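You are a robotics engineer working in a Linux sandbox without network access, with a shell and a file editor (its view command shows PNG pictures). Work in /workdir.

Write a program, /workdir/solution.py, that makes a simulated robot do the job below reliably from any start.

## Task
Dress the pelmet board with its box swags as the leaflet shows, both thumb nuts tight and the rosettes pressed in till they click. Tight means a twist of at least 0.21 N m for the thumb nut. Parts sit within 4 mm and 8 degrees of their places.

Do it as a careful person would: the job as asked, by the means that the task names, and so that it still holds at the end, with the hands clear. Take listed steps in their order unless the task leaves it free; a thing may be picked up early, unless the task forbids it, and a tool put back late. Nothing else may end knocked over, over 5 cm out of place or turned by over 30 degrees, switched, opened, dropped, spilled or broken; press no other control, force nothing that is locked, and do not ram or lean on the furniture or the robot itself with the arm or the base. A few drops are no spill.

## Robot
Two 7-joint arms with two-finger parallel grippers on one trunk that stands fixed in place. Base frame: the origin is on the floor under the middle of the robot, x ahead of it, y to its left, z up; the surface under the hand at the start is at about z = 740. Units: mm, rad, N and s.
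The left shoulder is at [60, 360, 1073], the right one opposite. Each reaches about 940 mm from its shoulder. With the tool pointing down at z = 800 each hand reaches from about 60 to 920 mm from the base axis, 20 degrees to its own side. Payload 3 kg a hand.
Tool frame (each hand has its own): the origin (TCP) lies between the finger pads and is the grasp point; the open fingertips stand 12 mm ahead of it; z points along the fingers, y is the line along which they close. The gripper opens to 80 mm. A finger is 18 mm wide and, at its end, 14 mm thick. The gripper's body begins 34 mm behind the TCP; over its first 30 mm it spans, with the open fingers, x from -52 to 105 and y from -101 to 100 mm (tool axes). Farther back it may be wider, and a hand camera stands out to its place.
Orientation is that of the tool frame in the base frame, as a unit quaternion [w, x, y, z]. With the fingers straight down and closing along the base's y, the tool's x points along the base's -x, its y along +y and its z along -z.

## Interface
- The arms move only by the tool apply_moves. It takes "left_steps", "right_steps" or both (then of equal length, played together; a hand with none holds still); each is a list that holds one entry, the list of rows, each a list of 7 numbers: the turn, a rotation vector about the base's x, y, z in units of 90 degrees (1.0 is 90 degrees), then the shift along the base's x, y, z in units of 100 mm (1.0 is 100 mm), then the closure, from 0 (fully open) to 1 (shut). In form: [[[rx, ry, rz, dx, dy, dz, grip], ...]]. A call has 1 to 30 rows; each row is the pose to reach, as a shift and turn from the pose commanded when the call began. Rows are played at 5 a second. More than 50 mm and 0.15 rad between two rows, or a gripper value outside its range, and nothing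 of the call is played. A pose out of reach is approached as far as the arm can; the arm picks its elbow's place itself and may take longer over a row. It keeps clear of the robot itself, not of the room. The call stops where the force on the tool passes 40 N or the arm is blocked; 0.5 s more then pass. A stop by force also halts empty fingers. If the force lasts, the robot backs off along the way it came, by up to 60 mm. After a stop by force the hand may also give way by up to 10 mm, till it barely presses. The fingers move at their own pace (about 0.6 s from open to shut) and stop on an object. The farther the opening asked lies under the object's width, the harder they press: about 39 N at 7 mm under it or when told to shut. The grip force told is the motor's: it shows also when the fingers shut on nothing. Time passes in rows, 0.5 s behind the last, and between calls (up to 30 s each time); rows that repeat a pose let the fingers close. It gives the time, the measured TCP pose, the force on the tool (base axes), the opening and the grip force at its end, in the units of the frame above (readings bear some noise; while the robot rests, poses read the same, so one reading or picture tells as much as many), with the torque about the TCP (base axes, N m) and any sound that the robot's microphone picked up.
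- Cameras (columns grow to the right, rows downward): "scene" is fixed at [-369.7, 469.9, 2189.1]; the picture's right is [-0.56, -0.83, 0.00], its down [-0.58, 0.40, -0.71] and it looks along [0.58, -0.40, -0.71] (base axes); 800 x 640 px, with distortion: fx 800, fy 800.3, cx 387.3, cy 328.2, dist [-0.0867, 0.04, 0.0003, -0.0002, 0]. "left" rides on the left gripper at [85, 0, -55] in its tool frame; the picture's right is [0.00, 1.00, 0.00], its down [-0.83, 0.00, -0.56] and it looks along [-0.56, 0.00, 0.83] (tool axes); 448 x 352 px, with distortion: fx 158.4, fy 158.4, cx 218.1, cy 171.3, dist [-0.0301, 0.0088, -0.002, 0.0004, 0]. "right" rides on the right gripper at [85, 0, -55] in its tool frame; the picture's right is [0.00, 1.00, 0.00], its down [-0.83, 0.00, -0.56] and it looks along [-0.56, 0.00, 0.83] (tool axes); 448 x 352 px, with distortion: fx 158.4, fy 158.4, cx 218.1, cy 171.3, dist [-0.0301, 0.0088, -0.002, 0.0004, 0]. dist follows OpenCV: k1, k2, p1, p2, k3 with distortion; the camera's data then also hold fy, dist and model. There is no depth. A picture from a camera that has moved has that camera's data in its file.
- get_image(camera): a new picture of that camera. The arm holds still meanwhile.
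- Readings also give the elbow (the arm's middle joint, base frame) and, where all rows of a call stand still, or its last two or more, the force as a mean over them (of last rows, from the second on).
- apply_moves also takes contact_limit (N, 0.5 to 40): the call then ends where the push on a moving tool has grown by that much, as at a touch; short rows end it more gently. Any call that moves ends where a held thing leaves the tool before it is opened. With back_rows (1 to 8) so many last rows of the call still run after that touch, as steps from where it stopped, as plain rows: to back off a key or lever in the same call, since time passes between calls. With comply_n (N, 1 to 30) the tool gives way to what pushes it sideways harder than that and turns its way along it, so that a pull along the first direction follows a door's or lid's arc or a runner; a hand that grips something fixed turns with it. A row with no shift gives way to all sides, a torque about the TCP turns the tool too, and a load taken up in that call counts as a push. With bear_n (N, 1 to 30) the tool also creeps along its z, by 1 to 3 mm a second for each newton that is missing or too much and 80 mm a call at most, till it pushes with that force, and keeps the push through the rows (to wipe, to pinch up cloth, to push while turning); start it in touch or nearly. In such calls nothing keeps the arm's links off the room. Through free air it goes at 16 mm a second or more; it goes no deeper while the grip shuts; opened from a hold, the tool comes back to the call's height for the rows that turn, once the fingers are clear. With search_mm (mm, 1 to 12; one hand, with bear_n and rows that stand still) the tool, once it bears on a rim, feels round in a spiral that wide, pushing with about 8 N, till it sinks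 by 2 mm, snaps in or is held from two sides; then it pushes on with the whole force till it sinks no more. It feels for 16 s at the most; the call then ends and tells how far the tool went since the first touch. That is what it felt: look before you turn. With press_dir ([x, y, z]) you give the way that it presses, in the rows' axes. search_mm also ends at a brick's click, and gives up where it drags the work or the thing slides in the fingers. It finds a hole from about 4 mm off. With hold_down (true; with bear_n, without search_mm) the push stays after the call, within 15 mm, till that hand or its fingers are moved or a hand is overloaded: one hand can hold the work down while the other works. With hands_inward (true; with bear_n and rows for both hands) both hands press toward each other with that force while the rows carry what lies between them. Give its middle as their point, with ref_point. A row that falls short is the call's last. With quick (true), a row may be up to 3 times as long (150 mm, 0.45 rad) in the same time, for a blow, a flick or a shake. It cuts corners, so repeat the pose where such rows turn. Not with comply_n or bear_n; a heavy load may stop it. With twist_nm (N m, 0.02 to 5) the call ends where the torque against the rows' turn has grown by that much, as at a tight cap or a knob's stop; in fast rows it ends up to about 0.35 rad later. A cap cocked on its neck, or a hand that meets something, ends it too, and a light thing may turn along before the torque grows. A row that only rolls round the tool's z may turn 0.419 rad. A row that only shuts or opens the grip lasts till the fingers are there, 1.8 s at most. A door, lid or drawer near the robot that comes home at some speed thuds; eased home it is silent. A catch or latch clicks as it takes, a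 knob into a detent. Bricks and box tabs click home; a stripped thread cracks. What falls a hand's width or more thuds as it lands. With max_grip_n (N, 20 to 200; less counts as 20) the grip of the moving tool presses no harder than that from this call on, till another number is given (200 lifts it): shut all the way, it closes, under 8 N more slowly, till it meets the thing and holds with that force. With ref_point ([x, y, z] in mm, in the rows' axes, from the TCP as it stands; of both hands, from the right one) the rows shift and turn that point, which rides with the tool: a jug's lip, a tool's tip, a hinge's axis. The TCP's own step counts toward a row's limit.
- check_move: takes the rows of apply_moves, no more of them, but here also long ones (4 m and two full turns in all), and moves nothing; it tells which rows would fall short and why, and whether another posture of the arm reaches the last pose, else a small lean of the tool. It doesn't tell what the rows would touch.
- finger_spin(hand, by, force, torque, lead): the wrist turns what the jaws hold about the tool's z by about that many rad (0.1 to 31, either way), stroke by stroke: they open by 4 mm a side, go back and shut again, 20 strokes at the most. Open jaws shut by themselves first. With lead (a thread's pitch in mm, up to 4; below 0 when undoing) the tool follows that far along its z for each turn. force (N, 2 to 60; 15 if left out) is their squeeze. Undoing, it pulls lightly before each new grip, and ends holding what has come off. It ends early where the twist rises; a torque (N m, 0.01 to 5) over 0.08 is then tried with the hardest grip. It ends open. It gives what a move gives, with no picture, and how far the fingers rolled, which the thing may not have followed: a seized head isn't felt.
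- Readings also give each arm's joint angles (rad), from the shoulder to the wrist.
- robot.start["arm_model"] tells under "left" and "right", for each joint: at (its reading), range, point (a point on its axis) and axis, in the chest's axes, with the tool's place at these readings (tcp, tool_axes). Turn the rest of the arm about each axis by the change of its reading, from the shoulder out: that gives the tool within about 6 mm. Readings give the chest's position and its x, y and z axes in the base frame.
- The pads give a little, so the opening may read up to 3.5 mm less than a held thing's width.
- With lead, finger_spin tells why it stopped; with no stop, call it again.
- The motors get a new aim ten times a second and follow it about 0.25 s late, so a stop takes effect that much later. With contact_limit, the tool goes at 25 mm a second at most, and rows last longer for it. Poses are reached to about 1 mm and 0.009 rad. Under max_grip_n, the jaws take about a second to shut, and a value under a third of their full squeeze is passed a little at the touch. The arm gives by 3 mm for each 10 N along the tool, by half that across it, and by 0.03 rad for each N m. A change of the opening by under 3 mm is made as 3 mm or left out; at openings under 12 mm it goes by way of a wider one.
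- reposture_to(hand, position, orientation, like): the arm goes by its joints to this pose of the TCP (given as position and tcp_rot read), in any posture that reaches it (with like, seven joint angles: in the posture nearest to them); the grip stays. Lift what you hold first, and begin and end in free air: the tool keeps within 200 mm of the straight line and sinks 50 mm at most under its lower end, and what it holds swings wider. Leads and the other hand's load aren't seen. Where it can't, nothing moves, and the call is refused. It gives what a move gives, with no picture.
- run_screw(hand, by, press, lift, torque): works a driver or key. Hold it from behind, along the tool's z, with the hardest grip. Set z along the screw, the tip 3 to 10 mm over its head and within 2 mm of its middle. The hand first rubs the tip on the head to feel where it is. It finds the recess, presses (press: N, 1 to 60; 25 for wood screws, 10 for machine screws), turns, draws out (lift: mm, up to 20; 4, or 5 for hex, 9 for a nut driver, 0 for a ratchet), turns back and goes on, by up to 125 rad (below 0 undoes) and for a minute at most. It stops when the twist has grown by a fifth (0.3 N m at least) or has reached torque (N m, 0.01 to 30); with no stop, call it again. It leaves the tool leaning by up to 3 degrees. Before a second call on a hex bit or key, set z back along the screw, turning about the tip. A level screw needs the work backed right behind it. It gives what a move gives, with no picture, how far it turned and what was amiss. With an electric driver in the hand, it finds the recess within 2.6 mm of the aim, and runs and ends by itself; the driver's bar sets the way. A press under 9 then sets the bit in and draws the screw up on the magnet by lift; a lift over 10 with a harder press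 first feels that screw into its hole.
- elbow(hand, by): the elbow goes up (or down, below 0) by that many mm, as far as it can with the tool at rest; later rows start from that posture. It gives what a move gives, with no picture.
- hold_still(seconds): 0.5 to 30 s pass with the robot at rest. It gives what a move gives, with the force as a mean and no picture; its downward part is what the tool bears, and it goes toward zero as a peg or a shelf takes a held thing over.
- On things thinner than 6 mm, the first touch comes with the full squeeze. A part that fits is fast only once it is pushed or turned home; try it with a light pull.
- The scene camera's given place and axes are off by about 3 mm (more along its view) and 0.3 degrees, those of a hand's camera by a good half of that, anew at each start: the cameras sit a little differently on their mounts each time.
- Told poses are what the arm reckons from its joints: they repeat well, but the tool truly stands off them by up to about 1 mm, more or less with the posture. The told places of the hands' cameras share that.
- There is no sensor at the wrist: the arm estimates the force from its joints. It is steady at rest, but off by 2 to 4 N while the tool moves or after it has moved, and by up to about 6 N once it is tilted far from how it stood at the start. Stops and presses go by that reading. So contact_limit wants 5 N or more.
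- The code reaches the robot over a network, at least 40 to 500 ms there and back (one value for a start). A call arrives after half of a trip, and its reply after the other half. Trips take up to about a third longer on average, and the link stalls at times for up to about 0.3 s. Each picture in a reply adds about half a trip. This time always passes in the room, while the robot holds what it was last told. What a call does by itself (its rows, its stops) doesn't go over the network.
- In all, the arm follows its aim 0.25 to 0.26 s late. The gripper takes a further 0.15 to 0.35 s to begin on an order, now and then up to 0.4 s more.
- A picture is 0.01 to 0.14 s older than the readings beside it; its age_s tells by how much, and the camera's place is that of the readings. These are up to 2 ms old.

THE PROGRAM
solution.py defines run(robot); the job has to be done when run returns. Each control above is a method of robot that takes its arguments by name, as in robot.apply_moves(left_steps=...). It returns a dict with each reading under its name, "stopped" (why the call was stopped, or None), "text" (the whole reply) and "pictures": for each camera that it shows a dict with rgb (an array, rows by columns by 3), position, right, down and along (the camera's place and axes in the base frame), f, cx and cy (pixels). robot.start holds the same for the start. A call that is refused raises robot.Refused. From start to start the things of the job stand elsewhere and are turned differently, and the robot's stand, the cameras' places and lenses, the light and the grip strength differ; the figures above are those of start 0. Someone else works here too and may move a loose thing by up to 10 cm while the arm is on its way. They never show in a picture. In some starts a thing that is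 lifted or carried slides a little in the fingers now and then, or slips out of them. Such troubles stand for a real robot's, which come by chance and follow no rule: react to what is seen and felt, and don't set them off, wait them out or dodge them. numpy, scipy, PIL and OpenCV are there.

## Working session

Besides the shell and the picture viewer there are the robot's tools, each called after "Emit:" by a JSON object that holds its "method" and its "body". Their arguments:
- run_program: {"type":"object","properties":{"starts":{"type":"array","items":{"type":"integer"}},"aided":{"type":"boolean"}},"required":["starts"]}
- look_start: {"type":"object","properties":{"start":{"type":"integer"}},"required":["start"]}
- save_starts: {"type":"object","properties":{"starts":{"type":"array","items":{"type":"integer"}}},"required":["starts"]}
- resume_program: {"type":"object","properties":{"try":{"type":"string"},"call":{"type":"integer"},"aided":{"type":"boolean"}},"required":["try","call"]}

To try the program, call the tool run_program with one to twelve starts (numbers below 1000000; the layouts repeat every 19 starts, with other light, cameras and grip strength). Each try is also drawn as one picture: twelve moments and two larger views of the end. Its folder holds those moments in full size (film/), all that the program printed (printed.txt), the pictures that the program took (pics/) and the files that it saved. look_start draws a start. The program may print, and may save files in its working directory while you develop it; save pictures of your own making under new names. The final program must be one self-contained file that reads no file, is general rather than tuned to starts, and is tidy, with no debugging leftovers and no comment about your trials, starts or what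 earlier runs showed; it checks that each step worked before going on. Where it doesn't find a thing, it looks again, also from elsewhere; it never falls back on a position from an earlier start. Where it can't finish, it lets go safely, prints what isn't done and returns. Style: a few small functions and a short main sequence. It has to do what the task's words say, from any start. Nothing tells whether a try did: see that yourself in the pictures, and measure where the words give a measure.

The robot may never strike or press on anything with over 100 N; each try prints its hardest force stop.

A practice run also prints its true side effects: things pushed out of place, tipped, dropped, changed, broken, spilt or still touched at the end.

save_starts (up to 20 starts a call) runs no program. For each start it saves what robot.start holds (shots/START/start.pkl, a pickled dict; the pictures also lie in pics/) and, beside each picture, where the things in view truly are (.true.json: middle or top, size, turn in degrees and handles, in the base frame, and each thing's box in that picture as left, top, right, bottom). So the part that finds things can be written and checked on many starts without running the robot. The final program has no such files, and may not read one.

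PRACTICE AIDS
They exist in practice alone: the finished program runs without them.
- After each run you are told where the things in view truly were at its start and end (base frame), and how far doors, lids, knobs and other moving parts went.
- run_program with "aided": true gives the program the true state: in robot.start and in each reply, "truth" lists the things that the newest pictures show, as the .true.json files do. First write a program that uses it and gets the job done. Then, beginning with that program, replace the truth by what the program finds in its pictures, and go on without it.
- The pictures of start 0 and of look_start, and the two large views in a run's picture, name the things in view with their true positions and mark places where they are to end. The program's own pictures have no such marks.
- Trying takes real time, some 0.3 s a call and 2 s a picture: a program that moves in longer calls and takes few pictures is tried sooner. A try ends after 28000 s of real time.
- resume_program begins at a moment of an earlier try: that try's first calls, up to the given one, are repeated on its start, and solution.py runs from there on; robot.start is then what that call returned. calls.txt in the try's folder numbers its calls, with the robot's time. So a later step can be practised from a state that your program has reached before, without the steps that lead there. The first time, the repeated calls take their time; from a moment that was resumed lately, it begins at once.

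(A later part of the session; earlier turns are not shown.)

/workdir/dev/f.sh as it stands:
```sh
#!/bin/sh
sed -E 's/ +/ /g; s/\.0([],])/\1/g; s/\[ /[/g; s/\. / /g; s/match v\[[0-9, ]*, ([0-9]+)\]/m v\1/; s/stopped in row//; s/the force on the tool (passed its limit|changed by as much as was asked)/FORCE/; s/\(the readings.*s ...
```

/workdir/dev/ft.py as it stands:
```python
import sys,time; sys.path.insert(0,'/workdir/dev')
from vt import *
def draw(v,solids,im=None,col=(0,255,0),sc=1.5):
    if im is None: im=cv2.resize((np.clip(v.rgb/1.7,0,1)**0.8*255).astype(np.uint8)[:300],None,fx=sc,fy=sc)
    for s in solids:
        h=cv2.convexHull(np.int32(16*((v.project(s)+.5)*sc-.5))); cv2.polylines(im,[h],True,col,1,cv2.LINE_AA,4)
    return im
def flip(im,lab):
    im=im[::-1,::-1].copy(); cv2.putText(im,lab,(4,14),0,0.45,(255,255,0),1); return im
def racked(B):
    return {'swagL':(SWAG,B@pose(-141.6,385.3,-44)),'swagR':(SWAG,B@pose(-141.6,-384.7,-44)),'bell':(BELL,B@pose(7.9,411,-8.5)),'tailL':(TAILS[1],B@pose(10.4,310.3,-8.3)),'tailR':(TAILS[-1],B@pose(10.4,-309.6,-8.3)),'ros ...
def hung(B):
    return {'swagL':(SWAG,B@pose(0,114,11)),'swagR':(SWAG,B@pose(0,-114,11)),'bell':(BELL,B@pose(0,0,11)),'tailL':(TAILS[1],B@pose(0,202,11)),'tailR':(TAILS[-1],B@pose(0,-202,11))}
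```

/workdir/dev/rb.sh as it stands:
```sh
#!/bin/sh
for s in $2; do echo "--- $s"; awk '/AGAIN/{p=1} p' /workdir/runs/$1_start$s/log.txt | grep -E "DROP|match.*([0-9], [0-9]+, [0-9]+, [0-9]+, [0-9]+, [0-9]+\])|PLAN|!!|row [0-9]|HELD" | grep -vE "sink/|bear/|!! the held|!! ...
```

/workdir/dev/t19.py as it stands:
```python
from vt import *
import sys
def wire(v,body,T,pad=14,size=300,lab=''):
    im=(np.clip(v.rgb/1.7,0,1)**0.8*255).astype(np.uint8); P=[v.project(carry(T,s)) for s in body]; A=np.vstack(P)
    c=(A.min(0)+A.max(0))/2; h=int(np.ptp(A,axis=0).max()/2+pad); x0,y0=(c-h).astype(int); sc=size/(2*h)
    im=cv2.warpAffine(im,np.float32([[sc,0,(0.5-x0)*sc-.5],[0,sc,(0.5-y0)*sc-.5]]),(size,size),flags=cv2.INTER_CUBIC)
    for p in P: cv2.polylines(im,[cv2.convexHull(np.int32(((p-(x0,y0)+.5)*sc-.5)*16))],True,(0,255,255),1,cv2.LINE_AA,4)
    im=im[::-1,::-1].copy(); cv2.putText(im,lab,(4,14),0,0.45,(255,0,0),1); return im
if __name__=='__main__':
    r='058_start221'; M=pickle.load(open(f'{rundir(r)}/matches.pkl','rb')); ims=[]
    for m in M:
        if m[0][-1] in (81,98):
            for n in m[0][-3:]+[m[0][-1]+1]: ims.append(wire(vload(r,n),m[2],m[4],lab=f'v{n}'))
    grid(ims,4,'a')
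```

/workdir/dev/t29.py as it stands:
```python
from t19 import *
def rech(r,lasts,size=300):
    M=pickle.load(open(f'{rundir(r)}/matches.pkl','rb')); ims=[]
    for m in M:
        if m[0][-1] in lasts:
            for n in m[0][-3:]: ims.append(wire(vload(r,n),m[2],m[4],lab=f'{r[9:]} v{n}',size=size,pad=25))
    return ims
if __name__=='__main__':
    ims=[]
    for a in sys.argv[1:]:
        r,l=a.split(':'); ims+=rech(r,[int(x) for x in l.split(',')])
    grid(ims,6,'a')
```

```bash
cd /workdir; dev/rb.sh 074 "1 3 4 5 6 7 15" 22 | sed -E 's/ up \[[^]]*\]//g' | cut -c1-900
```

```text
--- 1
 DROP [-147 -193 -19.]; v30 q 0.95 [-125 -207 -164.]; PLAN [(rL 61)];!! the fingers missed the swag; v41 q 0.95 [-124 -207 -165.]; PLAN [(rL 62)];!! the fingers missed the swag; v52 q 0.95 [-128 -207 -164.]; PLAN [(rL 45)];!! out;!! the right hand cannot reach;
--- 3
 DROP [-105 163 2.]; v25 q 0.95 [-66 175 -159.]; PLAN [(rL 29)];!! out; v36 q 0.92 [-141 121 -164.]; PLAN [(l 58) (r 34)]; HELD; DROP [-105 163 4.]; v51 q 0.94 [-71 177 -165.]; PLAN [(lL 52)];!! out; v62 q 0.94 [-66 193 -168.]; PLAN [(lL 50)];!! the fingers missed the swag; v73 q 0.95 [-66 217 -171.]; PLAN [(lL 31)];!! out; v84 q 0.93 [-141 177 -172.]; PLAN [(rL 67)];!! out; v95 q 0.96 [-144 125 -163.]; PLAN [(l 58) (r 34)];
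--- 4
 DROP [-147 289 -19.]; v25 q 0.00 [-257 -388 76.];!! is not to be found on the bench; v35 q 0.00 [-296 -334 67.];!! is not to be found on the bench; v45 q 0.00 [-256 -644 63.];!! is not to be found on the bench;
--- 5
 DROP [-42 114 37.]; v25 q 0.95 [-59 52 -169.]; PLAN [(rL 59)];!! out; v36 q 0.96 [-135 58 -177.]; PLAN [(l 58) (r 34)]; HELD; DROP [-149 257 -20.]; v51 q 0.95 [-146 289 -118.]; PLAN [(l 58) (r 34)]; HELD; DROP [-148 194 -20.]; v66 q 0.94 [-161 235 -119.]; PLAN [(r 34)]; HELD; DROP [-145 -258 -19.]; v83 q 0.94 [-153 -315 -111.]; PLAN [(r 34)]; HELD; DROP [-145 -194 -19.]; v95 q 0.89 [-99 -205 -163.]; PLAN [(rL 35)];
--- 6
 DROP [-147 -225 -19.]; v30 q 0.92 [-193 -249 -175.]; PLAN [(rL 62)];!! out; v41 q 0.00 [55 47 73.];!! is not to be found on the bench; v50 q 0.00 [27 -168 104.];!! is not to be found on the bench; v60 q 0.00 [5 -7 129.];!! is not to be found on the bench;
--- 7
 DROP [-63 -129 25.]; v30 q 0.93 [-50 -144 -164.]; PLAN [(rL 46)];!! the fingers missed the swag; v41 q 0.94 [-56 -119 -164.]; PLAN [(rL 36)];!! out; v52 q 0.93 [-51 -106 -165.]; PLAN [(rL 28)];!! out; v63 q 0.94 [-54 -59 -169.];!! lies out of reach;
--- 15
 c111 r STOP -145 -408 -17 row 5; DROP [-145 -321 -19.]; v36 q 0.92 [-154 -352 -100.]; PLAN [(r 34)]; HELD; DROP [-145 -227 -19.]; v47 q 0.86 [-211 -271 -171.]; PLAN [(r 58) (l 18) (r 34)];!! the fingers missed the swag; v57 q 0.95 [-210 -264 -181.];!! lies out of reach; v66 q 0.94 [-210 -266 -181.];!! lies out of reach;
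```

```bash
cd /workdir; for s in 1 7; do echo "--- $s"; awk '/DROP/{p=1} p' runs/074_start$s/log.txt | grep -E "PLAN|!!| RE |open/|move/|sink/|TRUTH sample" | grep -v " 79\.[0-9] *$\| 80\.[0-9] *$" | sed -E 's/t[0-9]+ //; s/ tool.*//; s/apply_//' | dev/f.sh 135 | head -26; done
```

```text
--- 1
 c104 r open/ [-152.85 -217.34 -13.54 -0.15 0.15 90.28] F [-0.3, -0.9, 1.8] o 0.0 
!! the held thing left the
 c105 r open/ [-152.85 -217.34 -13.54 -0.15 0.15 90.28] F [-0.4, -0.9, 1.7] o 43.2 
 TRUTH sample swag [614 -357 765 -89 88.]
 PLAN [('rL', [-26, 94, -42], [1, 0.2, 0.2], 61)] down [0.24 0.27 -0.93] out [-30 40 22.] 13s
 c143 m v31 RE centre [-124 -206 -164.] up [-0.99 0.09 0.06] TRUE [-123 -207 -159.] tilt 88 vs 86 moved [1 -1 1 1 0 -0.]
 c146 r open/ [-101.76 -114.23 -138.59 23.67 4.52 -106 ] F [-0.6, -0.4, 0.5] o 69.6 
 TIGHT c147 _drop_move/__init__ 2 at [-107 -120 -118.]
!! the fingers missed the swag
 PLAN [('rL', [-25, 96, -46], [1, 0.1, 0.1], 62)] down [0.14 0.17 -0.97] out [-28 42 22.] 14s
 c186 m v42 RE centre [-124 -208 -165.] up [-0.99 0.09 0.07] TRUE [-122 -207 -160.] tilt 88 vs 86 moved [0 0 0 -1 0 -0.]
 c188 r open/ [-109.46 -113.53 -140.59 1.48 -13.44 83.57] F [-0.3, -0.6, 2.7] o 74.8 
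 TIGHT c189 _drop_move/__init__ 4 at [-113 -117 -119.]
 TIGHT c191 _drop_move/retrieve 4 at [-115 -121 -95.]
!! the fingers missed the swag
 TRUTH sample swag [611 -357 764 -90 88.]
 PLAN [('rL', [-29, 30, -105], [0.9, -0.2, 0.5], 45)] down [0.52 -0.07 -0.85] out [-90 162 39.] 63s
 c230 m v53 RE centre [-126 -208 -165.] up [-0.99 0.09 0.06] TRUE [-126 -207 -160.] tilt 88 vs 87 moved [0 -2 2 0 0 0.]
 c231 r open/ [-191.91 -175.35 -106.56 23.97 -26.67 -97.49] F [-1.1, -0.2, 2.3] o 63.0 
 c233 r open/ [-166.82 -181.28 -142.46 24.81 -27.77 -97.38] F [-2.6, -0.5, 6.3] o 46.0 
 c236 r sink/ [-259.88 -17.6 -135.23 23.44 -26 -97.45] F [-0.4, -0.3, 0.9] o 0.0 
 c237 r open/ [-259.78 -17.6 -135.03 23.44 -26 -97.45] F [-0.3, -0.4, 0.9] o 54.6 
!! the swag had to be drawn out of a corner
!! the right hand cannot reach
--- 7
 c109 r open/ [-68.44 -154.53 30.21 0.17 0.21 90.1 ] F [-0.4, -0.5, -0.6] o 0.0 
!! the held thing left the
 c110 r open/ [-68.44 -154.53 30.21 0.17 0.21 90.1 ] F [-0.4, -0.4, -0.6] o 42.9 
 TRUTH sample swag [689 -295 762 -88 78.]
 PLAN [('rL', [-33, -51, -102], [0.9, 0.3, 0.1], 46)] down [0.29 0.31 -0.9 ] out [-86 -6 40.] 13s
 c147 m v31 RE centre [-49 -142 -165.] up [-0.97 -0 0.23] TRUE [-49 -143 -162.] tilt 78 vs 76 moved [2 2 -0 -0 1 -0.]
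 c148 r open/ [-103.8 -208.46 -110.24 20.29 -15.28 -11.63] F [-0.7, 0.4, -1.1] o 63.8 
 c150 r open/ [-90.68 -193.94 -150.83 19.94 -14.47 -11.63] F [-3.8, -1.9, 0.4] o 0.0 
 c151 r open/ [-89.88 -192.54 -150.62 20.17 -14.12 -11.98] F [-0.8, 2.5, 0.1] o 63.8 
 TIGHT c152 _drop_move/retrieve 3 at [-104 -209 -110.]
 TIGHT c153 _drop_move/retrieve 1 at [-115 -210 -105.]
!! the fingers missed the swag
 TRUTH sample swag [683 -270 762 -81 78.]
 PLAN [('rL', [-34, -43, -111], [0.9, 0.4, 0], 36)] down [0.19 0.43 -0.88] out [-84 -9 40.] 14s
 c190 m v42 RE centre [-55 -118 -165.] up [-0.97 -0.01 0.24] TRUE [-55 -118 -162.] tilt 78 vs 76 moved [1 2 0 -1 1 -0.]
 c191 r open/ [-107.18 -189.06 -113.12 25.86 -10.89 -2.5 ] F [-1.6, -0.2, -1.1] o 54.0 
 c193 r open/ [-102.56 -172.83 -151.31 25.13 -9.72 -1.8 ] F [-17.2, -3.8, 5.1] o 4.2 
 c197 r sink/ [-183.07 -178.85 -138.81 25.61 -10.77 -2.61] F [0.4, 0.8, -0.8] o 0.0 
 c198 r open/ [-183.07 -178.75 -138.71 25.61 -10.77 -2.61] F [0.4, 1, -0.8] o 45.2 
!! the swag had to be drawn out of a corner
 TRUTH sample swag [687 -255 761 -87 77.]
 PLAN [('rL', [-32, -68, -96], [0.9, 0.5, 0.1], 28)] down [0.25 0.5 -0.83] out [-52 41 29.] 21s
 c235 m v53 RE centre [-51 -104 -165.] up [-0.98 -0.01 0.22] TRUE [-51 -103 -163.] tilt 77 vs 77 moved [2 1 0 0 2 -0.]
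 c236 r open/ [-92.09 -198.27 -113.83 32.2 -11.66 -11.25] F [-2.3, 1.3, -0.9] o 46.0 
 c238 r open/ [-81.76 -173.55 -149.11 31.85 -10.38 -12.06] F [-6.7, -0.6, -0.1] o 24.7 
 c241 r sink/ [-132.32 -135.71 -129.07 31.72 -11.89 -11.48] F [-1.4, 0.7, -1.4] o 0.0 row 7 (right hand): the held thing left the
```

```bash
cd /workdir/dev; python3 t29.py 074_start1:30,31,42
```

```text
(no output)
```

View /workdir/view/a.png

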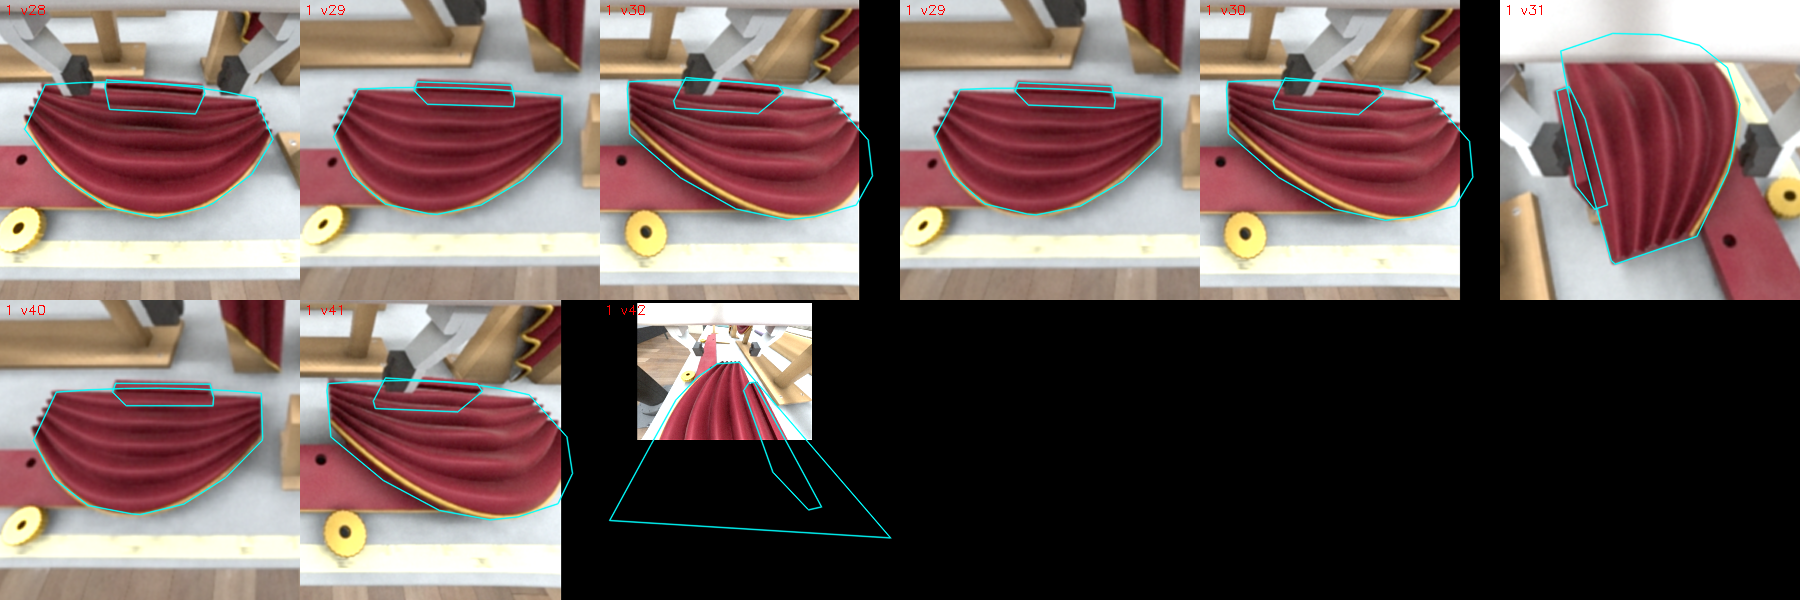

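```bash
cd /workdir/dev; cat t34.py | head -40; grep -n "def racked" -A12 ft.py
```

```text
from pt import *
for r in ('070_start231','066_start15'):
    b=plans_of(r)[0][0]
    for side in SIDES:
        kind=TAILS[side]; part=b.board@pose(10.4,310*side,-8.3); seat=b.board@pose(0,202*side,11)
        Arm.park=lambda s:None
        g=b.choose(plate_grips(b,kind),part,seat); obs=b.obstacles([(SWAG,b.board@pose(0,114*s,11)) for s in SIDES]+[(BELL,b.board@pose(0,0,11))])+[carry(part,s) for s in kind.rack]
        g.arm.model=dict(g.arm.model); g.arm.model['range']=np.array(g.arm.model['range'])+(-0.4,0.4)
        for a in (0,35,45):
            R=[raised(part,22),part@pose(-52,0,25,yaw=-a*side),seat@pose(-42,0,26,yaw=-a*side),seat@pose(-42,0,26)]; cl=[]
            for A,B_ in zip(R,R[1:]):
                sh,tu=gap(A@g.tool,B_@g.tool); W=[]
                for k in np.linspace(0.1,1,10):
                    T=(A@g.tool).copy(); T[:3,3]+=k*sh; T[:3,:3]=Rotation.from_rotvec(k*tu,degrees=True).as_matrix()@T[:3,:3]; W.append(T)
                W=np.array(W); cl.append((round(clearance(kind.body,W@inv(g.tool),obs).min()),round(clearance(fingers(50)+PALM,W,obs).min())))
            print(r[9:],side,g.arm.name,a,[np.round(g.arm.posture(T@g.tool) or [9]*7,2)[6] for T in R[1:3]],cl)
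10:def racked(B):
11-    return {'swagL':(SWAG,B@pose(-141.6,385.3,-44)),'swagR':(SWAG,B@pose(-141.6,-384.7,-44)),'bell':(BELL,B@pose(7.9,411,-8.5)),'tailL':(TAILS[1],B@pose(10.4,310.3,-8.3)),'tailR':(TAILS[-1],B@pose(10.4,-309.6,-8.3)),'ros1':(ROSETTE,B@pose(46.5,-404,-102.3)),'ros2':(ROSETTE,B@pose(46.5,-476,-102.3))}
12-def hung(B):
13-    return {'swagL':(SWAG,B@pose(0,114,11)),'swagR':(SWAG,B@pose(0,-114,11)),'bell':(BELL,B@pose(0,0,11)),'tailL':(TAILS[1],B@pose(0,202,11)),'tailR':(TAILS[-1],B@pose(0,-202,11))}
```

```bash
cd /workdir && cp -r src src_ctx16_start && wc -l src/*.py && cat dev/build.sh && cat src/p4.py
```

```text
   79 src/p1.py
   98 src/p1b.py
  113 src/p2.py
   27 src/p2b.py
  123 src/p2c.py
   95 src/p2d.py
  192 src/p3.py
  266 src/p4.py
  170 src/p5.py
  365 src/p6.py
 1528 total
#!/bin/sh
cd /workdir; cat src/p1.py src/p1b.py src/p2.py src/p2b.py src/p2c.py src/p2d.py src/p3.py src/p4.py src/p5.py src/p6.py > solution.py
for f in "$@"; do cat dev/$f.py >> solution.py; done
python3 -c "import ast;ast.parse(open('/workdir/solution.py').read())" && wc -l solution.py


# ---------------------------------------------------------------- the bench

TRIES = 4
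TABLE_LOOKOUTS = [(-130, 0), (-130, 110), (-130, -110), (-60, 0)]

Grip = namedtuple('Grip', 'arm tool width loose', defaults=[False])    # tool: its pose in the frame of the part


def rack_lookouts(*sides):
    return [(x, side * y) for x, y in ((-60, 400), (-130, 330), (-40, 520)) for side in sides]


class Bench:
    """Both arms, what is known of the things on the bench, and the search for stored parts."""

    def __init__(self, robot):
        self.sounds = []
        self.arms = [Arm(robot, name, self.sounds) for name in ('right', 'left')]
        self.board, self.racks, self.placed = None, [], []

    def local(self, T):
        return (inv(self.board) @ T)[:3, 3]

    def count(self, kind):
        return sum(other is kind for other, _ in self.placed)

    def clicked(self):
        return any('snap' in sound for sound in self.sounds)

    def other(self, arm):
        return self.arms[arm is self.arms[0]]

    def obstacles(self, parts=()):
        """The solids of the bench, of the parts in place and of further parts, each a kind and a pose."""
        return [carry(self.board, solid) for solid in FIXTURES] + self.racks + bodies([*self.placed, *parts])

    def for_both(self, tool, width=0):
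        return [Grip(arm, tool, width) for arm in self.arms]

    def choose(self, grips, *places):
        """The first of the nearer arm's grips that reaches all places easily. The other arm makes way."""
        def effort(grip):
            return (max(EASY_REACH, *(grip.arm.stretch(T @ grip.tool) for T in places)),
                    max(norm(T[:3, 3] - grip.arm.shoulder) for T in places))

        grip = min(grips, key=effort)
        self.other(grip.arm).park()
        return grip

    def look_from(self, place):
        arm = self.choose(self.for_both(DOWN), place).arm
        arm.open()
        arm.travel(place @ DOWN)
        return arm.look()

    def first_views(self):
        yield from [arm.view() for arm in self.arms]
        for yaw in (0, -45, 45, -90, 90):
            yield self.look_from(pose(yaw=yaw) @ pose(520, 0, SAFE_Z + 140))

    def find_board(self):
        """Finds the long red strip from afar, then the row of pegs behind it."""
        level = pose(z=LEDGE_Z + STRIP.rest)
        for view in self.first_views():
            strip = search(view, STRIP.shape[:1], level, (-200, 900), (-900, 900), np.arange(-90, 90, 3), cell=5)[0]
            if strip.shares[0] < 0.7:
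                continue
            near = at_height(strip.pose, LEDGE_Z)
            if near[:2, 0] @ near[:2, 3] < 0:
                near = near @ pose(-26, yaw=180)
            for x in (30, -30):
                view = self.look_from(near @ pose(x, 0, 130))
                pegs = search(view, peg_shape(PEG_YS), near, (-40, 260), (-160, 160), np.arange(-30, 31))[0]
                if pegs.shares.mean() > 0.7:
                    self.board = pegs.pose
                    return
        raise Trouble('the board is not to be seen')

    def look_out(self, x, y):
        return self.look_from(self.board @ pose(x, y, 150 if abs(y) > 250 else 110))

    def spot(self, kind, view, y):
        """Poses of the stored parts of a kind that a view from that far along the board shows."""
        area = ((-260, -25), (y - 300, y + 300)) if abs(y) < 250 else ((-300, 150), np.sign(y) * np.r_[250, 700])
        fits = search(view, kind.shape, raised(self.board, kind.rest), *area, kind.yaws)
        found = [part.pose for part in fits if is_a(kind, view, part)][:1 if kind is STRIP else 2]
        self.racks += [carry(part, solid) for part in found for solid in kind.rack]
        return found

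    def find(self, kind, lookouts, count=1):
        """Poses of the stored parts of a kind; looks from one place after another till it sees enough."""
        found = []
        for x, y in lookouts:
            found = max(self.spot(kind, self.look_out(x, y), y), found, key=len)
            if len(found) >= count:
                break
        if not found:
            raise Lost(f'no {kind.name} is to be seen')
        return found[:count]


def bodies(parts):
    return [carry(T, solid) for kind, T in parts for solid in kind.body]


def is_a(kind, view, part):
    """Whether a fit is good. From above, a tail looks much like the bell, and wood much like brass."""
    outline, (rim, *marks) = kind.shape[0], part.shares
    if kind is BELL and fit(view, TAILS[1].shape, part.pose, LYING).shares[0] > rim:
        return False
    if outline.colour == 'gold' and view.tint(carry(part.pose, [0.7 * outline.points]), 'gilt').mean() < 0.5:
        return False
    if kind is STRIP or kind is STANDING_NUT:
        return rim > 0.5
    return rim > 0.45 and rim + (np.mean(marks) - 0.1 if kind is ROSETTE else min(marks)) > 1.15


def home_in(arm, kind, part, stand):
    """Looks at a part from close by (stand: the tool's pose in its frame) till it is seen to lie still."""
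    arm.travel(part @ stand)
    for _ in range(TRIES):
        view = arm.look()
        close = fit(view, kind.shape, part, LYING)
        if not is_a(kind, view, close):
            break
        if distance(close.pose, part) < 4:
            return close.pose
        part = close.pose
        arm.creep(part @ stand)
    raise Lost(f'the {kind.name} is not where it was')


def check_placed(arm, kind, seat):
    """Rises from a part that it has let go, and sees whether that sits in its place."""
    arm.move(raised(arm.tool, 45), stride=15)
    placed = fit(arm.look(), kind.shape, seat, SEATED)
    if placed.shares[:3].mean() < 0.45 or distance(placed.pose, seat) > 3:
        raise Trouble(f'the {kind.name} does not sit in its place')


# ---------------------------------------------------------------- a part in the hand

SLIDES = [pose()] + [slide for side in SIDES for slide in (
    pose(pitch=6 * side), pose(5 * side), pose(z=5 * side), pose(pitch=12 * side), pose(yaw=6 * side))]


class Load:
    """Grips a part from close by. It then knows how that lies in the fingers, and the way it has come."""

    def __init__(self, kind, part, grip, touch=False):
        self.kind, self.origin, self.route, self.grip = kind, part, [], grip
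        self.arm, self.held = grip.arm, inv(grip.tool)
        self.arm.open(grip.width + PLAY)
        self.arm.creep(raised(self.goal(part), 6 * touch))
        if touch:
            self.arm.sink(12, force=5)
        self.held[::2, 3] = (inv(self.arm.tool) @ part)[::2, 3]
        self.arm.open(0)
        self.arm.load = self
        if not self.in_fingers():
            self.release(PLAY)
            self.arm.move(self.arm.tool @ pose(z=-WAY_IN), stride=15)
            raise Lost(f'the fingers missed the {kind.name}')

    def in_fingers(self):
        width = self.grip.width
        least = 1 if self.grip.loose else width / 3 if self.kind is ROSETTE else 0.75 * width - 4
        return least < self.arm.opening < width + 8

    def squeezed(self):
        """The part as it is in the fingers: the soft rosette gives."""
        squash = min(self.arm.opening / self.grip.width, 1) if self.kind is ROSETTE else 1
        change = inv(self.held) @ np.diag([1, squash, 1, 1]) @ self.held
        return self.kind._replace(shape=moved(change, self.kind.shape), body=[carry(change, solid) for solid in self.kind.body])

    def goal(self, place):
        """The tool's pose that brings the part to a place."""
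        return place @ inv(self.held)

    def carry(self, *places, **options):
        """Takes the part along a route, the first leg slowly."""
        for place in places:
            self.arm.move(self.goal(place), stride=35 if self.route else 5, **options)
            self.route.append(place)

    def swing(self, place):
        """Turns the part over in free air, from where there is no straight way back."""
        self.arm.swing(self.goal(place))
        self.origin, self.route = None, [place]

    def release(self, play=9):
        self.arm.load = None
        self.arm.open(max(self.grip.width, self.arm.opening) + play)

    def set_down(self, place):
        self.arm.move(raised(self.goal(place), 16), stride=10, contact_limit=10)
        self.let_go()

    def let_go(self):
        self.arm.sink(29)
        self.release()
        self.arm.move(self.arm.tool @ pose(z=-30), stride=15)

    def put_back(self, board):
        """Takes the part back the way it came, or else lays it where the table is bare."""
        if not self.in_fingers():
            return self.release()
        for place in reversed(self.route):
            self.arm.move(self.goal(place), stride=25)
        if self.origin is not None:
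            return self.set_down(self.origin)
        over = board @ pose(-130, 80 * self.arm.side, 280) @ DOWN
        if self.kind.cloth is not None or not self.arm.reaches(over):
            over = board @ pose(-70, 530 * self.arm.side, 280, yaw=65 * self.arm.side) @ pose(pitch=-35) @ DOWN
        self.arm.swing(over)
        with suppress(Trouble):
            self.arm.creep(at_height(over, board[2, 3] + TABLE_Z + 20))
        self.release()
        self.arm.move(self.arm.tool @ pose(z=-30), stride=15)

    def measure(self, view):
        """Sees how the part lies in the fingers now. A hint of a slide is trusted less than the grip."""
        tool, shape, fits = self.arm.tool, moved(self.held, self.squeezed().shape), []
        for slide in SLIDES if self.in_fingers() else ():
            fits.append(fit(view, shape, tool @ slide, HELD))
            best = max(fits, key=lambda found: found.shares.sum())
            rim, *marks = best.shares
            if rim > 0.4 and rim + max(marks) > 1.3 or rim + sum(marks) > (1.35 if self.kind is ROSETTE else 1.75):
                slide = norm(carry(best.pose, shape[0].points) - carry(tool, shape[0].points), axis=1).max()
                if slide < 2.5 and self.kind is not STRIP:
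                    best = fit(view, shape, tool, FIRM)
                self.held = inv(tool) @ best.pose @ self.held
                return
        raise Trouble(f'the {self.kind.name} is no longer as it was gripped')

    def height_over(self, seat, span):
        """Of the higher one of two points a span to either side of the origin."""
        return carry(inv(seat) @ self.arm.tool @ self.held, box([0], (-span, span)))[:, 2].max()

    def put_on(self, locate, engage, span=0):
        """Measures part and seat from the route's end and lowers the part, which engages that far over its seat."""
        arm = self.arm
        for _ in range(TRIES):
            view = arm.look()
            self.measure(view)
            seat = locate(view)
            arm.move(raised(self.goal(seat), engage + 8), stride=10, contact_limit=10)
            arm.move(raised(self.goal(seat), engage + 3), stride=3)
            arm.settle(raised(self.goal(seat), engage + 3), 4 + 1.5 * span)
            if self.lower(seat, engage, span):
                return seat
            arm.move(raised(self.goal(seat), engage + 12), stride=5)
            arm.move(self.goal(self.route[-1]), stride=15)
        raise Trouble(f'the {self.kind.name} does not go on')

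    def lower(self, seat, engage, span):
        """Lowers the part, feeling round for the way where it rests on a rim. Returns whether it went on."""
        level = engage - 7 if self.kind is STRIP else -3
        self.arm.sink(self.height_over(seat, 0) - level, force=11)
        if self.kind is not STRIP and self.height_over(seat, 0) > 3.5:
            self.arm.bear(8, search_mm=3)
        if span:
            self.measure(self.arm.look())
        return self.height_over(seat, span) < max(level, 0) + 3.5
```

```bash
cd /workdir && cat src/p6.py
```

```text
# ---------------------------------------------------------------- the steps

FRONT_X = -125        # the strip is gripped with its holes this far before the pegs
NUT_ROW_X = -195      # nuts that lie in its way wait this far before the pegs
THREAD_LEAD, THREAD_RUN = 1.25, 7.3
NUT_GRIP, NUT_WIDTH = pose(z=2.3) @ DOWN, 29
TIGHT = 0.4           # N m


def plate_grips(bench, kind):
    """Across the plate's depth, beside the stud that stands behind a swag; or leaning, for a long reach."""
    plate = kind.shape[0].points
    centre, (depth, length, _) = plate[:, 0].mean(), np.ptp(plate, axis=0)
    aside = 24 if kind is SWAG else 0
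    grips = [Grip(arm, pose(centre, aside * arm.side, 5, yaw=-90 * arm.side) @ DOWN, depth) for arm in bench.arms]
    if kind is BELL:
        grips += bench.for_both(pose(centre + 4, 0, 6, yaw=180, pitch=-25) @ DOWN, length)
    return grips


def unrack(bench, kind, lookouts, seat):
    """Takes a swag, tail or bell off its rack and along the front of the board, no higher than it has to go."""
    part, = bench.find(kind, lookouts)
    grip = bench.choose(plate_grips(bench, kind), part, seat)
    part = home_in(grip.arm, kind, part, raised(grip.tool, 45))
    load, side = Load(kind, part, grip), np.sign(bench.local(part)[1])
    if kind is SWAG:
        route = [part @ pose(-6, 0, 25), part @ pose(-6, -190 * side, 25)]
    elif kind is BELL:
        route = [part @ pose(-80, 0, 25), seat @ pose(-70, 0, 10)]
    else:
        route = [part @ pose(-52, 0, 25)]
    load.carry(raised(part, 22), *route)
    return load


def hang(bench, kind, y, lookouts):
    """Hangs a swag, tail or bell on the two pegs around y."""
    def locate(view):
        pegs = fit(view, peg_shape([peg for peg in PEG_YS if abs(peg - y) < 40]), bench.board, FIXED)
        return (pegs.pose if pegs.shares.max() > 0.6 else bench.board) @ pose(0, y, PLATE_SEAT)

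    seat = bench.board @ pose(0, y, PLATE_SEAT)
    before = seat @ pose(-42, 0, 26)
    try:
        load = unrack(bench, kind, lookouts, seat)
        load.carry(before)
    except Lost:
        load = retrieve(bench, kind, plate_grips(bench, kind), before)
    seat = load.put_on(locate, engage=11, span=18)
    load.release()
    check_placed(load.arm, kind, seat)
    bench.placed.append((kind, seat))


def see_nut(arm, nut, stand):
    """Which way up a nut lies (None if it leans on something), and its pose."""
    for kind in NUT, UPTURNED_NUT:
        with suppress(Lost):
            return kind, home_in(arm, kind, nut, stand)
    if arm.look().tint(carry(nut, [0.5 * NUT_DISC.points]), 'gilt').mean() < 0.3:
        raise Lost('the thumb nut is not where it was')
    return None, nut


def grip_nut(bench, nut, place, near):
    """Grips a nut with the hand turned clear of everything; in a corner leaning, beside a batten by the upper rim."""
    def room(nuts, tool, shallow):
        way_down = [clearance(hand(80), raised(nuts @ tool @ pose(z=-WAY_IN), z), obstacles) for z in range(0, 240, 40)]
        return np.min([clearance(hand(NUT_WIDTH), nuts @ tool, obstacles) + 2 * shallow, *way_down], axis=0)

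    arm, obstacles = bench.choose(bench.for_both(NUT_GRIP), nut, place).arm, bench.obstacles(near)[1:]
    for shallow, lean in product((False, True), (0, 12, 24)):
        tool = pose(z=6 * shallow + lean / 15 - 4.7, pitch=-lean) @ pose(z=7) @ DOWN
        nuts = bench.board @ pose(*bench.local(nut)) @ [pose(yaw=yaw) for yaw in sorted(range(-90, 91, 10), key=abs)]
        free = room(nuts, tool, shallow).clip(0, 8)
        if free.max() > 3:
            kind, nut = see_nut(arm, nuts[free.argmax()], tool @ pose(z=-WAY_IN))
            if room(nut[None], tool, shallow) > 1.5:
                return Load(kind or NUT, nut, Grip(arm, tool, NUT_WIDTH, loose=not kind), touch=shallow or not kind)
    raise Trouble('the thumb nut lies out of reach')


def clear_nuts(bench, strip):
    """Moves the nuts out of the way of the strip, and of the hand that draws and grips it."""
    strip_y = bench.local(strip)[1]
    for _ in range(TRIES):
        nuts = bench.find(NUT, TABLE_LOOKOUTS, 2)
        blocking = [nut for nut in nuts if bench.local(nut)[0] < bench.local(strip)[0]
                    and (bench.local(nut)[0] > NUT_ROW_X + 12 or abs(bench.local(nut)[1] - strip_y) < 100)]
        if not blocking:
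            return
        nut, y = blocking[0], bench.local(blocking[0])[1]
        near = [(STRIP, strip)] + [(NUT, other) for other in nuts if other is not nut]
        if abs(y) > 150 and not bench.placed:
            near += [(SWAG, swag) for swag in bench.find(SWAG, rack_lookouts(np.sign(y)))]
        places = [bench.board @ pose(NUT_ROW_X, strip_y + 125 * side, NUT.rest) for side in SIDES]
        place = min(places, key=lambda T: distance(T, nut) + 1000 * any(distance(T, other) < 60 for _, other in near))
        load = grip_nut(bench, nut, place, near)
        load.carry(raised(load.origin, 22), raised(place, 22))
        load.set_down(place)
    raise Trouble('the nuts stay in the way of the strip')


def draw_forward(bench, strip):
    """Hooks the open fingers behind the strip and draws it along its battens."""
    arm, hook, *_ = bench.choose(bench.for_both(pose(13, 0, 9.4, pitch=-35) @ DOWN), strip)
    if bench.placed and clearance(hand(80), (strip @ pose(9, 0, 12) @ hook)[None], bodies(bench.placed)) < 2:
        raise Lost('the strip lies under the drapes')
    arm.open()
    strip = home_in(arm, STRIP, strip, pose(-50, 0, 65) @ DOWN)
    arm.move(strip @ pose(-25, 0, 20) @ hook, stride=20)
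    arm.creep(strip @ pose(3, 0, 12) @ hook)
    arm.creep(strip @ pose(9) @ hook)
    end = bench.board @ pose(FRONT_X, bench.local(strip)[1], STRIP.rest)
    try:
        arm.move(end @ pose(5) @ hook, stride=4, contact_limit=20)
    finally:
        arm.move(arm.tool @ inv(hook) @ pose(3, 0, 20) @ hook, stride=10)
        arm.move(end @ pose(5, 0, 50) @ DOWN)


def level_strip(bench, strip):
    """Takes a strip that has tipped off its battens with a deep grip, and lays it back on them."""
    grip = strip_grip(bench)
    strip = home_in(grip.arm, STRIP, strip, pose(-12, 0, 40) @ grip.tool)
    load = Load(STRIP, strip, grip._replace(tool=raised(grip.tool, -9)))
    place = bench.board @ pose(FRONT_X, np.clip(bench.local(strip)[1], -30, 30), STRIP.rest)
    load.carry(raised(strip, 18), raised(place, 18))
    load.set_down(place)


def free_strip(bench):
    """Brings the strip so far from the board that the hand can grip it under the hung parts."""
    for _ in range(TRIES):
        strip, = bench.find(STRIP, TABLE_LOOKOUTS)
        clear_nuts(bench, strip)
        short = bench.local(strip)[0] - FRONT_X
        if short < -4.5:
            level_strip(bench, strip)
        elif short > 3 or abs(heading(inv(bench.board) @ strip)) > 2.5:
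            draw_forward(bench, strip)
        else:
            return strip
    raise Trouble('the strip does not come forward')


def strip_grip(bench):
    """Across the strip, off its middle so that the hand passes beside the bell."""
    grips = [Grip(arm, pose(-13, 60 * arm.side, 3.4, yaw=-90 * arm.side) @ DOWN, 52) for arm in bench.arms]
    return bench.choose(grips, bench.board @ pose(STUD_X, 0, STRIP_SEAT))


def survey(bench):
    """Finds the board, and measures it as the hand that will lay the strip on its studs sees it."""
    bench.find_board()
    arm, tool, *_ = strip_grip(bench)
    arm.travel(bench.board @ pose(-10, 0, 70) @ tool)
    pegs = fit(arm.look(), peg_shape(PEG_YS), bench.board, FIXED[:5] + (0.5,))
    if np.sum(pegs.shares > 0.7) < 4:
        raise Trouble('the pegs are not to be seen')
    bench.board = pegs.pose


def lay_strip(bench):
    """Threads the strip onto both studs, aiming a little to either side after a miss, and lets it down."""
    seat = bench.board @ pose(STUD_X, 0, STRIP_SEAT)
    aims, before = (seat @ pose(y=y) for y in (0, -1, 1, 0)), seat @ pose(-20, 0, 42)
    try:
        strip, grip = free_strip(bench), strip_grip(bench)
        strip = home_in(grip.arm, STRIP, strip, pose(-12, 0, 40) @ grip.tool)
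        load = Load(STRIP, strip, grip)
        load.carry(raised(strip, 22), strip @ pose(-8, 0, 35), seat @ pose(-160, 0, 42), before)
    except Lost:
        load = retrieve(bench, STRIP, [strip_grip(bench)], before)
    load.put_on(lambda view: next(aims), engage=26, span=STUD_Y)
    load.arm.sink(load.height_over(seat, 0) + 1, force=11)
    load.release()
    check_placed(load.arm, STRIP, seat)
    bench.placed.append((STRIP, seat))


def see_strip(bench, view):
    """The pose of the strip on its studs."""
    strip = fit(view, strip_shape(stud=13.5), bench.board @ pose(STUD_X, 0, STRIP_SEAT), FIXED[:5] + (0.3,))
    if strip.shares[0] < 0.4:
        raise Trouble('the strip is not to be seen on the board')
    return strip.pose


def topple_nut(bench):
    """Pushes a nut that stands on its rim over onto its hub, if there is room for that. Returns its pose."""
    nut, = bench.find(STANDING_NUT, TABLE_LOOKOUTS)
    start, end = stroke = np.array([bench.board @ pose(*bench.local(nut @ pose(x, 0, 17))) @ DOWN for x in (-28, 8)])
    if clearance(hand(0), stroke, bench.obstacles()).min() < 0:
        return nut
    arm = bench.choose(bench.for_both(DOWN), nut).arm
    arm.travel(raised(start, 30))
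    arm.open(0)
    arm.creep(start)
    arm.creep(end)
    return bench.find(NUT, TABLE_LOOKOUTS)[0]


def loose_nuts(bench):
    """The nuts on the table, from the front. One that has fallen onto the strip comes first."""
    nuts, wanted = [], 2 - bench.count(NUT)
    with suppress(Lost):
        nuts = sorted(bench.find(NUT, TABLE_LOOKOUTS + rack_lookouts(1, -1), wanted), key=lambda T: bench.local(T)[0])
    for side in SIDES:
        if len(nuts) < wanted:
            view = bench.look_out(-20, side * STUD_Y)
            fits = search(view, NUT.shape, raised(bench.board, STRIP_SEAT + NUT_SEAT), (-30, 60), (-240, 240), [0])
            nuts[:0] = [nut.pose for nut in fits
                        if is_a(NUT, view, nut) and all(distance(nut.pose, T) > 20 for _, T in bench.placed)]
    return nuts or [topple_nut(bench)]


def turn_over(bench, load):
    """Passes an upturned nut to the other hand, which takes it from the other face and crosswise."""
    load.kind, load.held = NUT, load.held @ pose(z=-15, pitch=180, yaw=90)
    load.grip = load.grip._replace(tool=inv(load.held))
    return hand_over(load, Grip(bench.other(load.arm), NUT_GRIP, NUT_WIDTH), bench.placed)


def take_nut(bench, place):
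    """Brings a nut to a place over the board, by way of the bare table. There it mends an awkward grip."""
    for _ in range(TRIES):
        nut, *others = loose_nuts(bench)
        load = grip_nut(bench, nut, place, [(NUT, other) for other in others])
        _, y, z = bench.local(nut)
        bare = load.arm.outward(bench.board @ pose(-150, y.clip(-60, 60), NUT.rest))
        first, aloft = pose(*-22 * load.arm.tool[:3, 2]) @ load.origin, z > 0 or abs(y) > 200
        foot = at_height(first, place[2, 3]) if aloft else raised(bare, 22)
        load.carry(first, foot)
        if load.kind is UPTURNED_NUT:
            load.carry(at_height(foot, SWING_Z))
            turn_over(bench, load).put_back(bench.board)
        elif aloft or np.allclose(load.grip.tool, NUT_GRIP) and not load.grip.loose:
            load.carry(at_height(foot, place[2, 3]), place)
            return load
        else:
            load.set_down(bare)
    raise Trouble('the thumb nut cannot be gripped squarely')


def set_nut(bench, side):
    """Slips a nut over the plain end of a stud."""
    start = pose(0, side * STUD_Y, NUT_SEAT + THREAD_RUN)
    load = take_nut(bench, bench.board @ pose(STUD_X, 0, STRIP_SEAT + 28) @ start)
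    seat = load.put_on(lambda view: see_strip(bench, view) @ start, engage=6)
    load.release()
    check_placed(load.arm, NUT, seat)
    bench.placed.append((NUT, raised(seat, -THREAD_RUN)))


def tighten(bench, side):
    """Spins the nut down its stud, stroke by stroke, till the wrist feels it tight."""
    seat = bench.board @ pose(STUD_X, side * STUD_Y, STRIP_SEAT + NUT_SEAT)
    arm = bench.choose(bench.for_both(NUT_GRIP), seat).arm
    arm.open(46)
    arm.travel(raised(seat @ NUT_GRIP, 50))
    view = arm.look()
    nut = max((fit(view, NUT.shape, raised(seat, height), SEATED) for height in (0, THREAD_RUN)),
              key=lambda found: found.shares.mean())
    if not is_a(NUT, view, nut):
        raise Trouble('the thumb nut is not on its stud')
    axis = bench.board @ pose(*bench.local(nut.pose)) @ NUT_GRIP
    arm.creep(axis)
    for _ in range(6):
        stopped = arm.call('finger_spin', hand=arm.name, by=31, lead=THREAD_LEAD, torque=TIGHT, force=15)
        arm.closure = 1 - arm.opening / 80
        if stopped:
            break
        arm.move(at_height(axis, arm.tool[2, 3]))
    check_placed(arm, NUT, seat)
    if 'torque' not in str(stopped):
        raise Trouble('the thumb nut does not get tight')


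def set_rosette(bench, side):
    """Takes a rosette by its arm and sets its peg into a square hole of the strip."""
    socket = pose(SOCKET_X, side * SOCKET_Y, ROSETTE_SEAT)
    seat = bench.board @ pose(STUD_X, 0, STRIP_SEAT) @ socket
    before = seat @ pose(-10, -30 * side, 40)
    grips = [grip for lean in (0, -6) for grip in bench.for_both(pose(1.8, 0, -2.8, pitch=lean) @ pose(z=12) @ DOWN, 12.2)]
    try:
        part = max(bench.find(ROSETTE, rack_lookouts(-1, 1), 2 - bench.count(ROSETTE)), key=lambda T: distance(T, bench.board))
        grip = bench.choose(grips, part, seat)
        load = Load(ROSETTE, home_in(grip.arm, ROSETTE, part, raised(grip.tool, 50)), grip, touch=True)
        slant = [at_height(part @ pose(-way, -way * np.sign(bench.local(part)[1])), before[2, 3]) for way in (110, 170)]
        load.carry(raised(part, 22), raised(part, 80), *slant, before @ pose(-115), before)
    except Lost:
        load = retrieve(bench, ROSETTE, bench.for_both(pose(-29, 0, 1) @ DOWN, 12.2), before)
    bench.sounds.clear()
    seat = load.put_on(lambda view: see_strip(bench, view) @ socket, engage=10)
    load.release()
    check_placed(load.arm, ROSETTE, seat)
    bench.placed.append((ROSETTE, seat))


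def press_rosette(bench, side):
    """Presses on the rosette's arm with the shut fingertips, ever harder, till it clicks."""
    if bench.clicked():
        return
    seat = bench.board @ pose(STUD_X + SOCKET_X, side * SOCKET_Y, STRIP_SEAT + ROSETTE_SEAT)
    arm, tips, *_ = bench.choose(bench.for_both(pose(z=12) @ DOWN), seat)
    arm.travel(raised(seat @ tips, 30))
    arm.open(0)
    arm.creep(raised(seat @ tips, 7))
    arm.sink(10, force=5)
    for force in (12, 18, 27):
        if not bench.clicked():
            arm.bear(force)
    check_placed(arm, ROSETTE, seat)
    if not bench.clicked():
        raise Trouble('the rosette does not click in')


def attempt(step, bench, *arguments):
    """Does a step. Where that goes wrong, it puts down what is held and begins anew."""
    for tries_left in reversed(range(2 * TRIES)):
        try:
            return step(bench, *arguments)
        except Trouble as trouble:
            print(f'{trouble}; {tries_left} more tries')
            for arm in bench.arms:
                if arm.load:
                    with suppress(Trouble):
                        arm.load.put_back(bench.board)
            if not tries_left:
                raise


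STEPS = [('finding the board', survey),
         ('drawing the strip forward', free_strip),
         ('the left swag', hang, SWAG, SWAG_Y, rack_lookouts(1)),
         ('the right swag', hang, SWAG, -SWAG_Y, rack_lookouts(-1)),
         ('the bell', hang, BELL, 0, rack_lookouts(1, -1)),
         ('the left tail', hang, TAILS[1], TAIL_Y, rack_lookouts(1)),
         ('the right tail', hang, TAILS[-1], -TAIL_Y, rack_lookouts(-1)),
         ('the cover strip', lay_strip),
         ('the right thumb nut', set_nut, -1),
         ('tightening it', tighten, -1),
         ('the left thumb nut', set_nut, 1),
         ('tightening it', tighten, 1),
         ('the left rosette', set_rosette, 1),
         ('pressing it in', press_rosette, 1),
         ('the right rosette', set_rosette, -1),
         ('pressing it in', press_rosette, -1)]


def run(robot):
    bench = Bench(robot)
    for number, (_, step, *arguments) in enumerate(STEPS):
        try:
            attempt(step, bench, *arguments)
        except (Trouble, robot.Refused) as trouble:
            print(f'Gave up: {trouble}. Not done:', ', '.join(name for name, *_ in STEPS[number:]))
            break
    for arm in bench.arms:
        with suppress(Trouble, robot.Refused):
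            arm.park()
```

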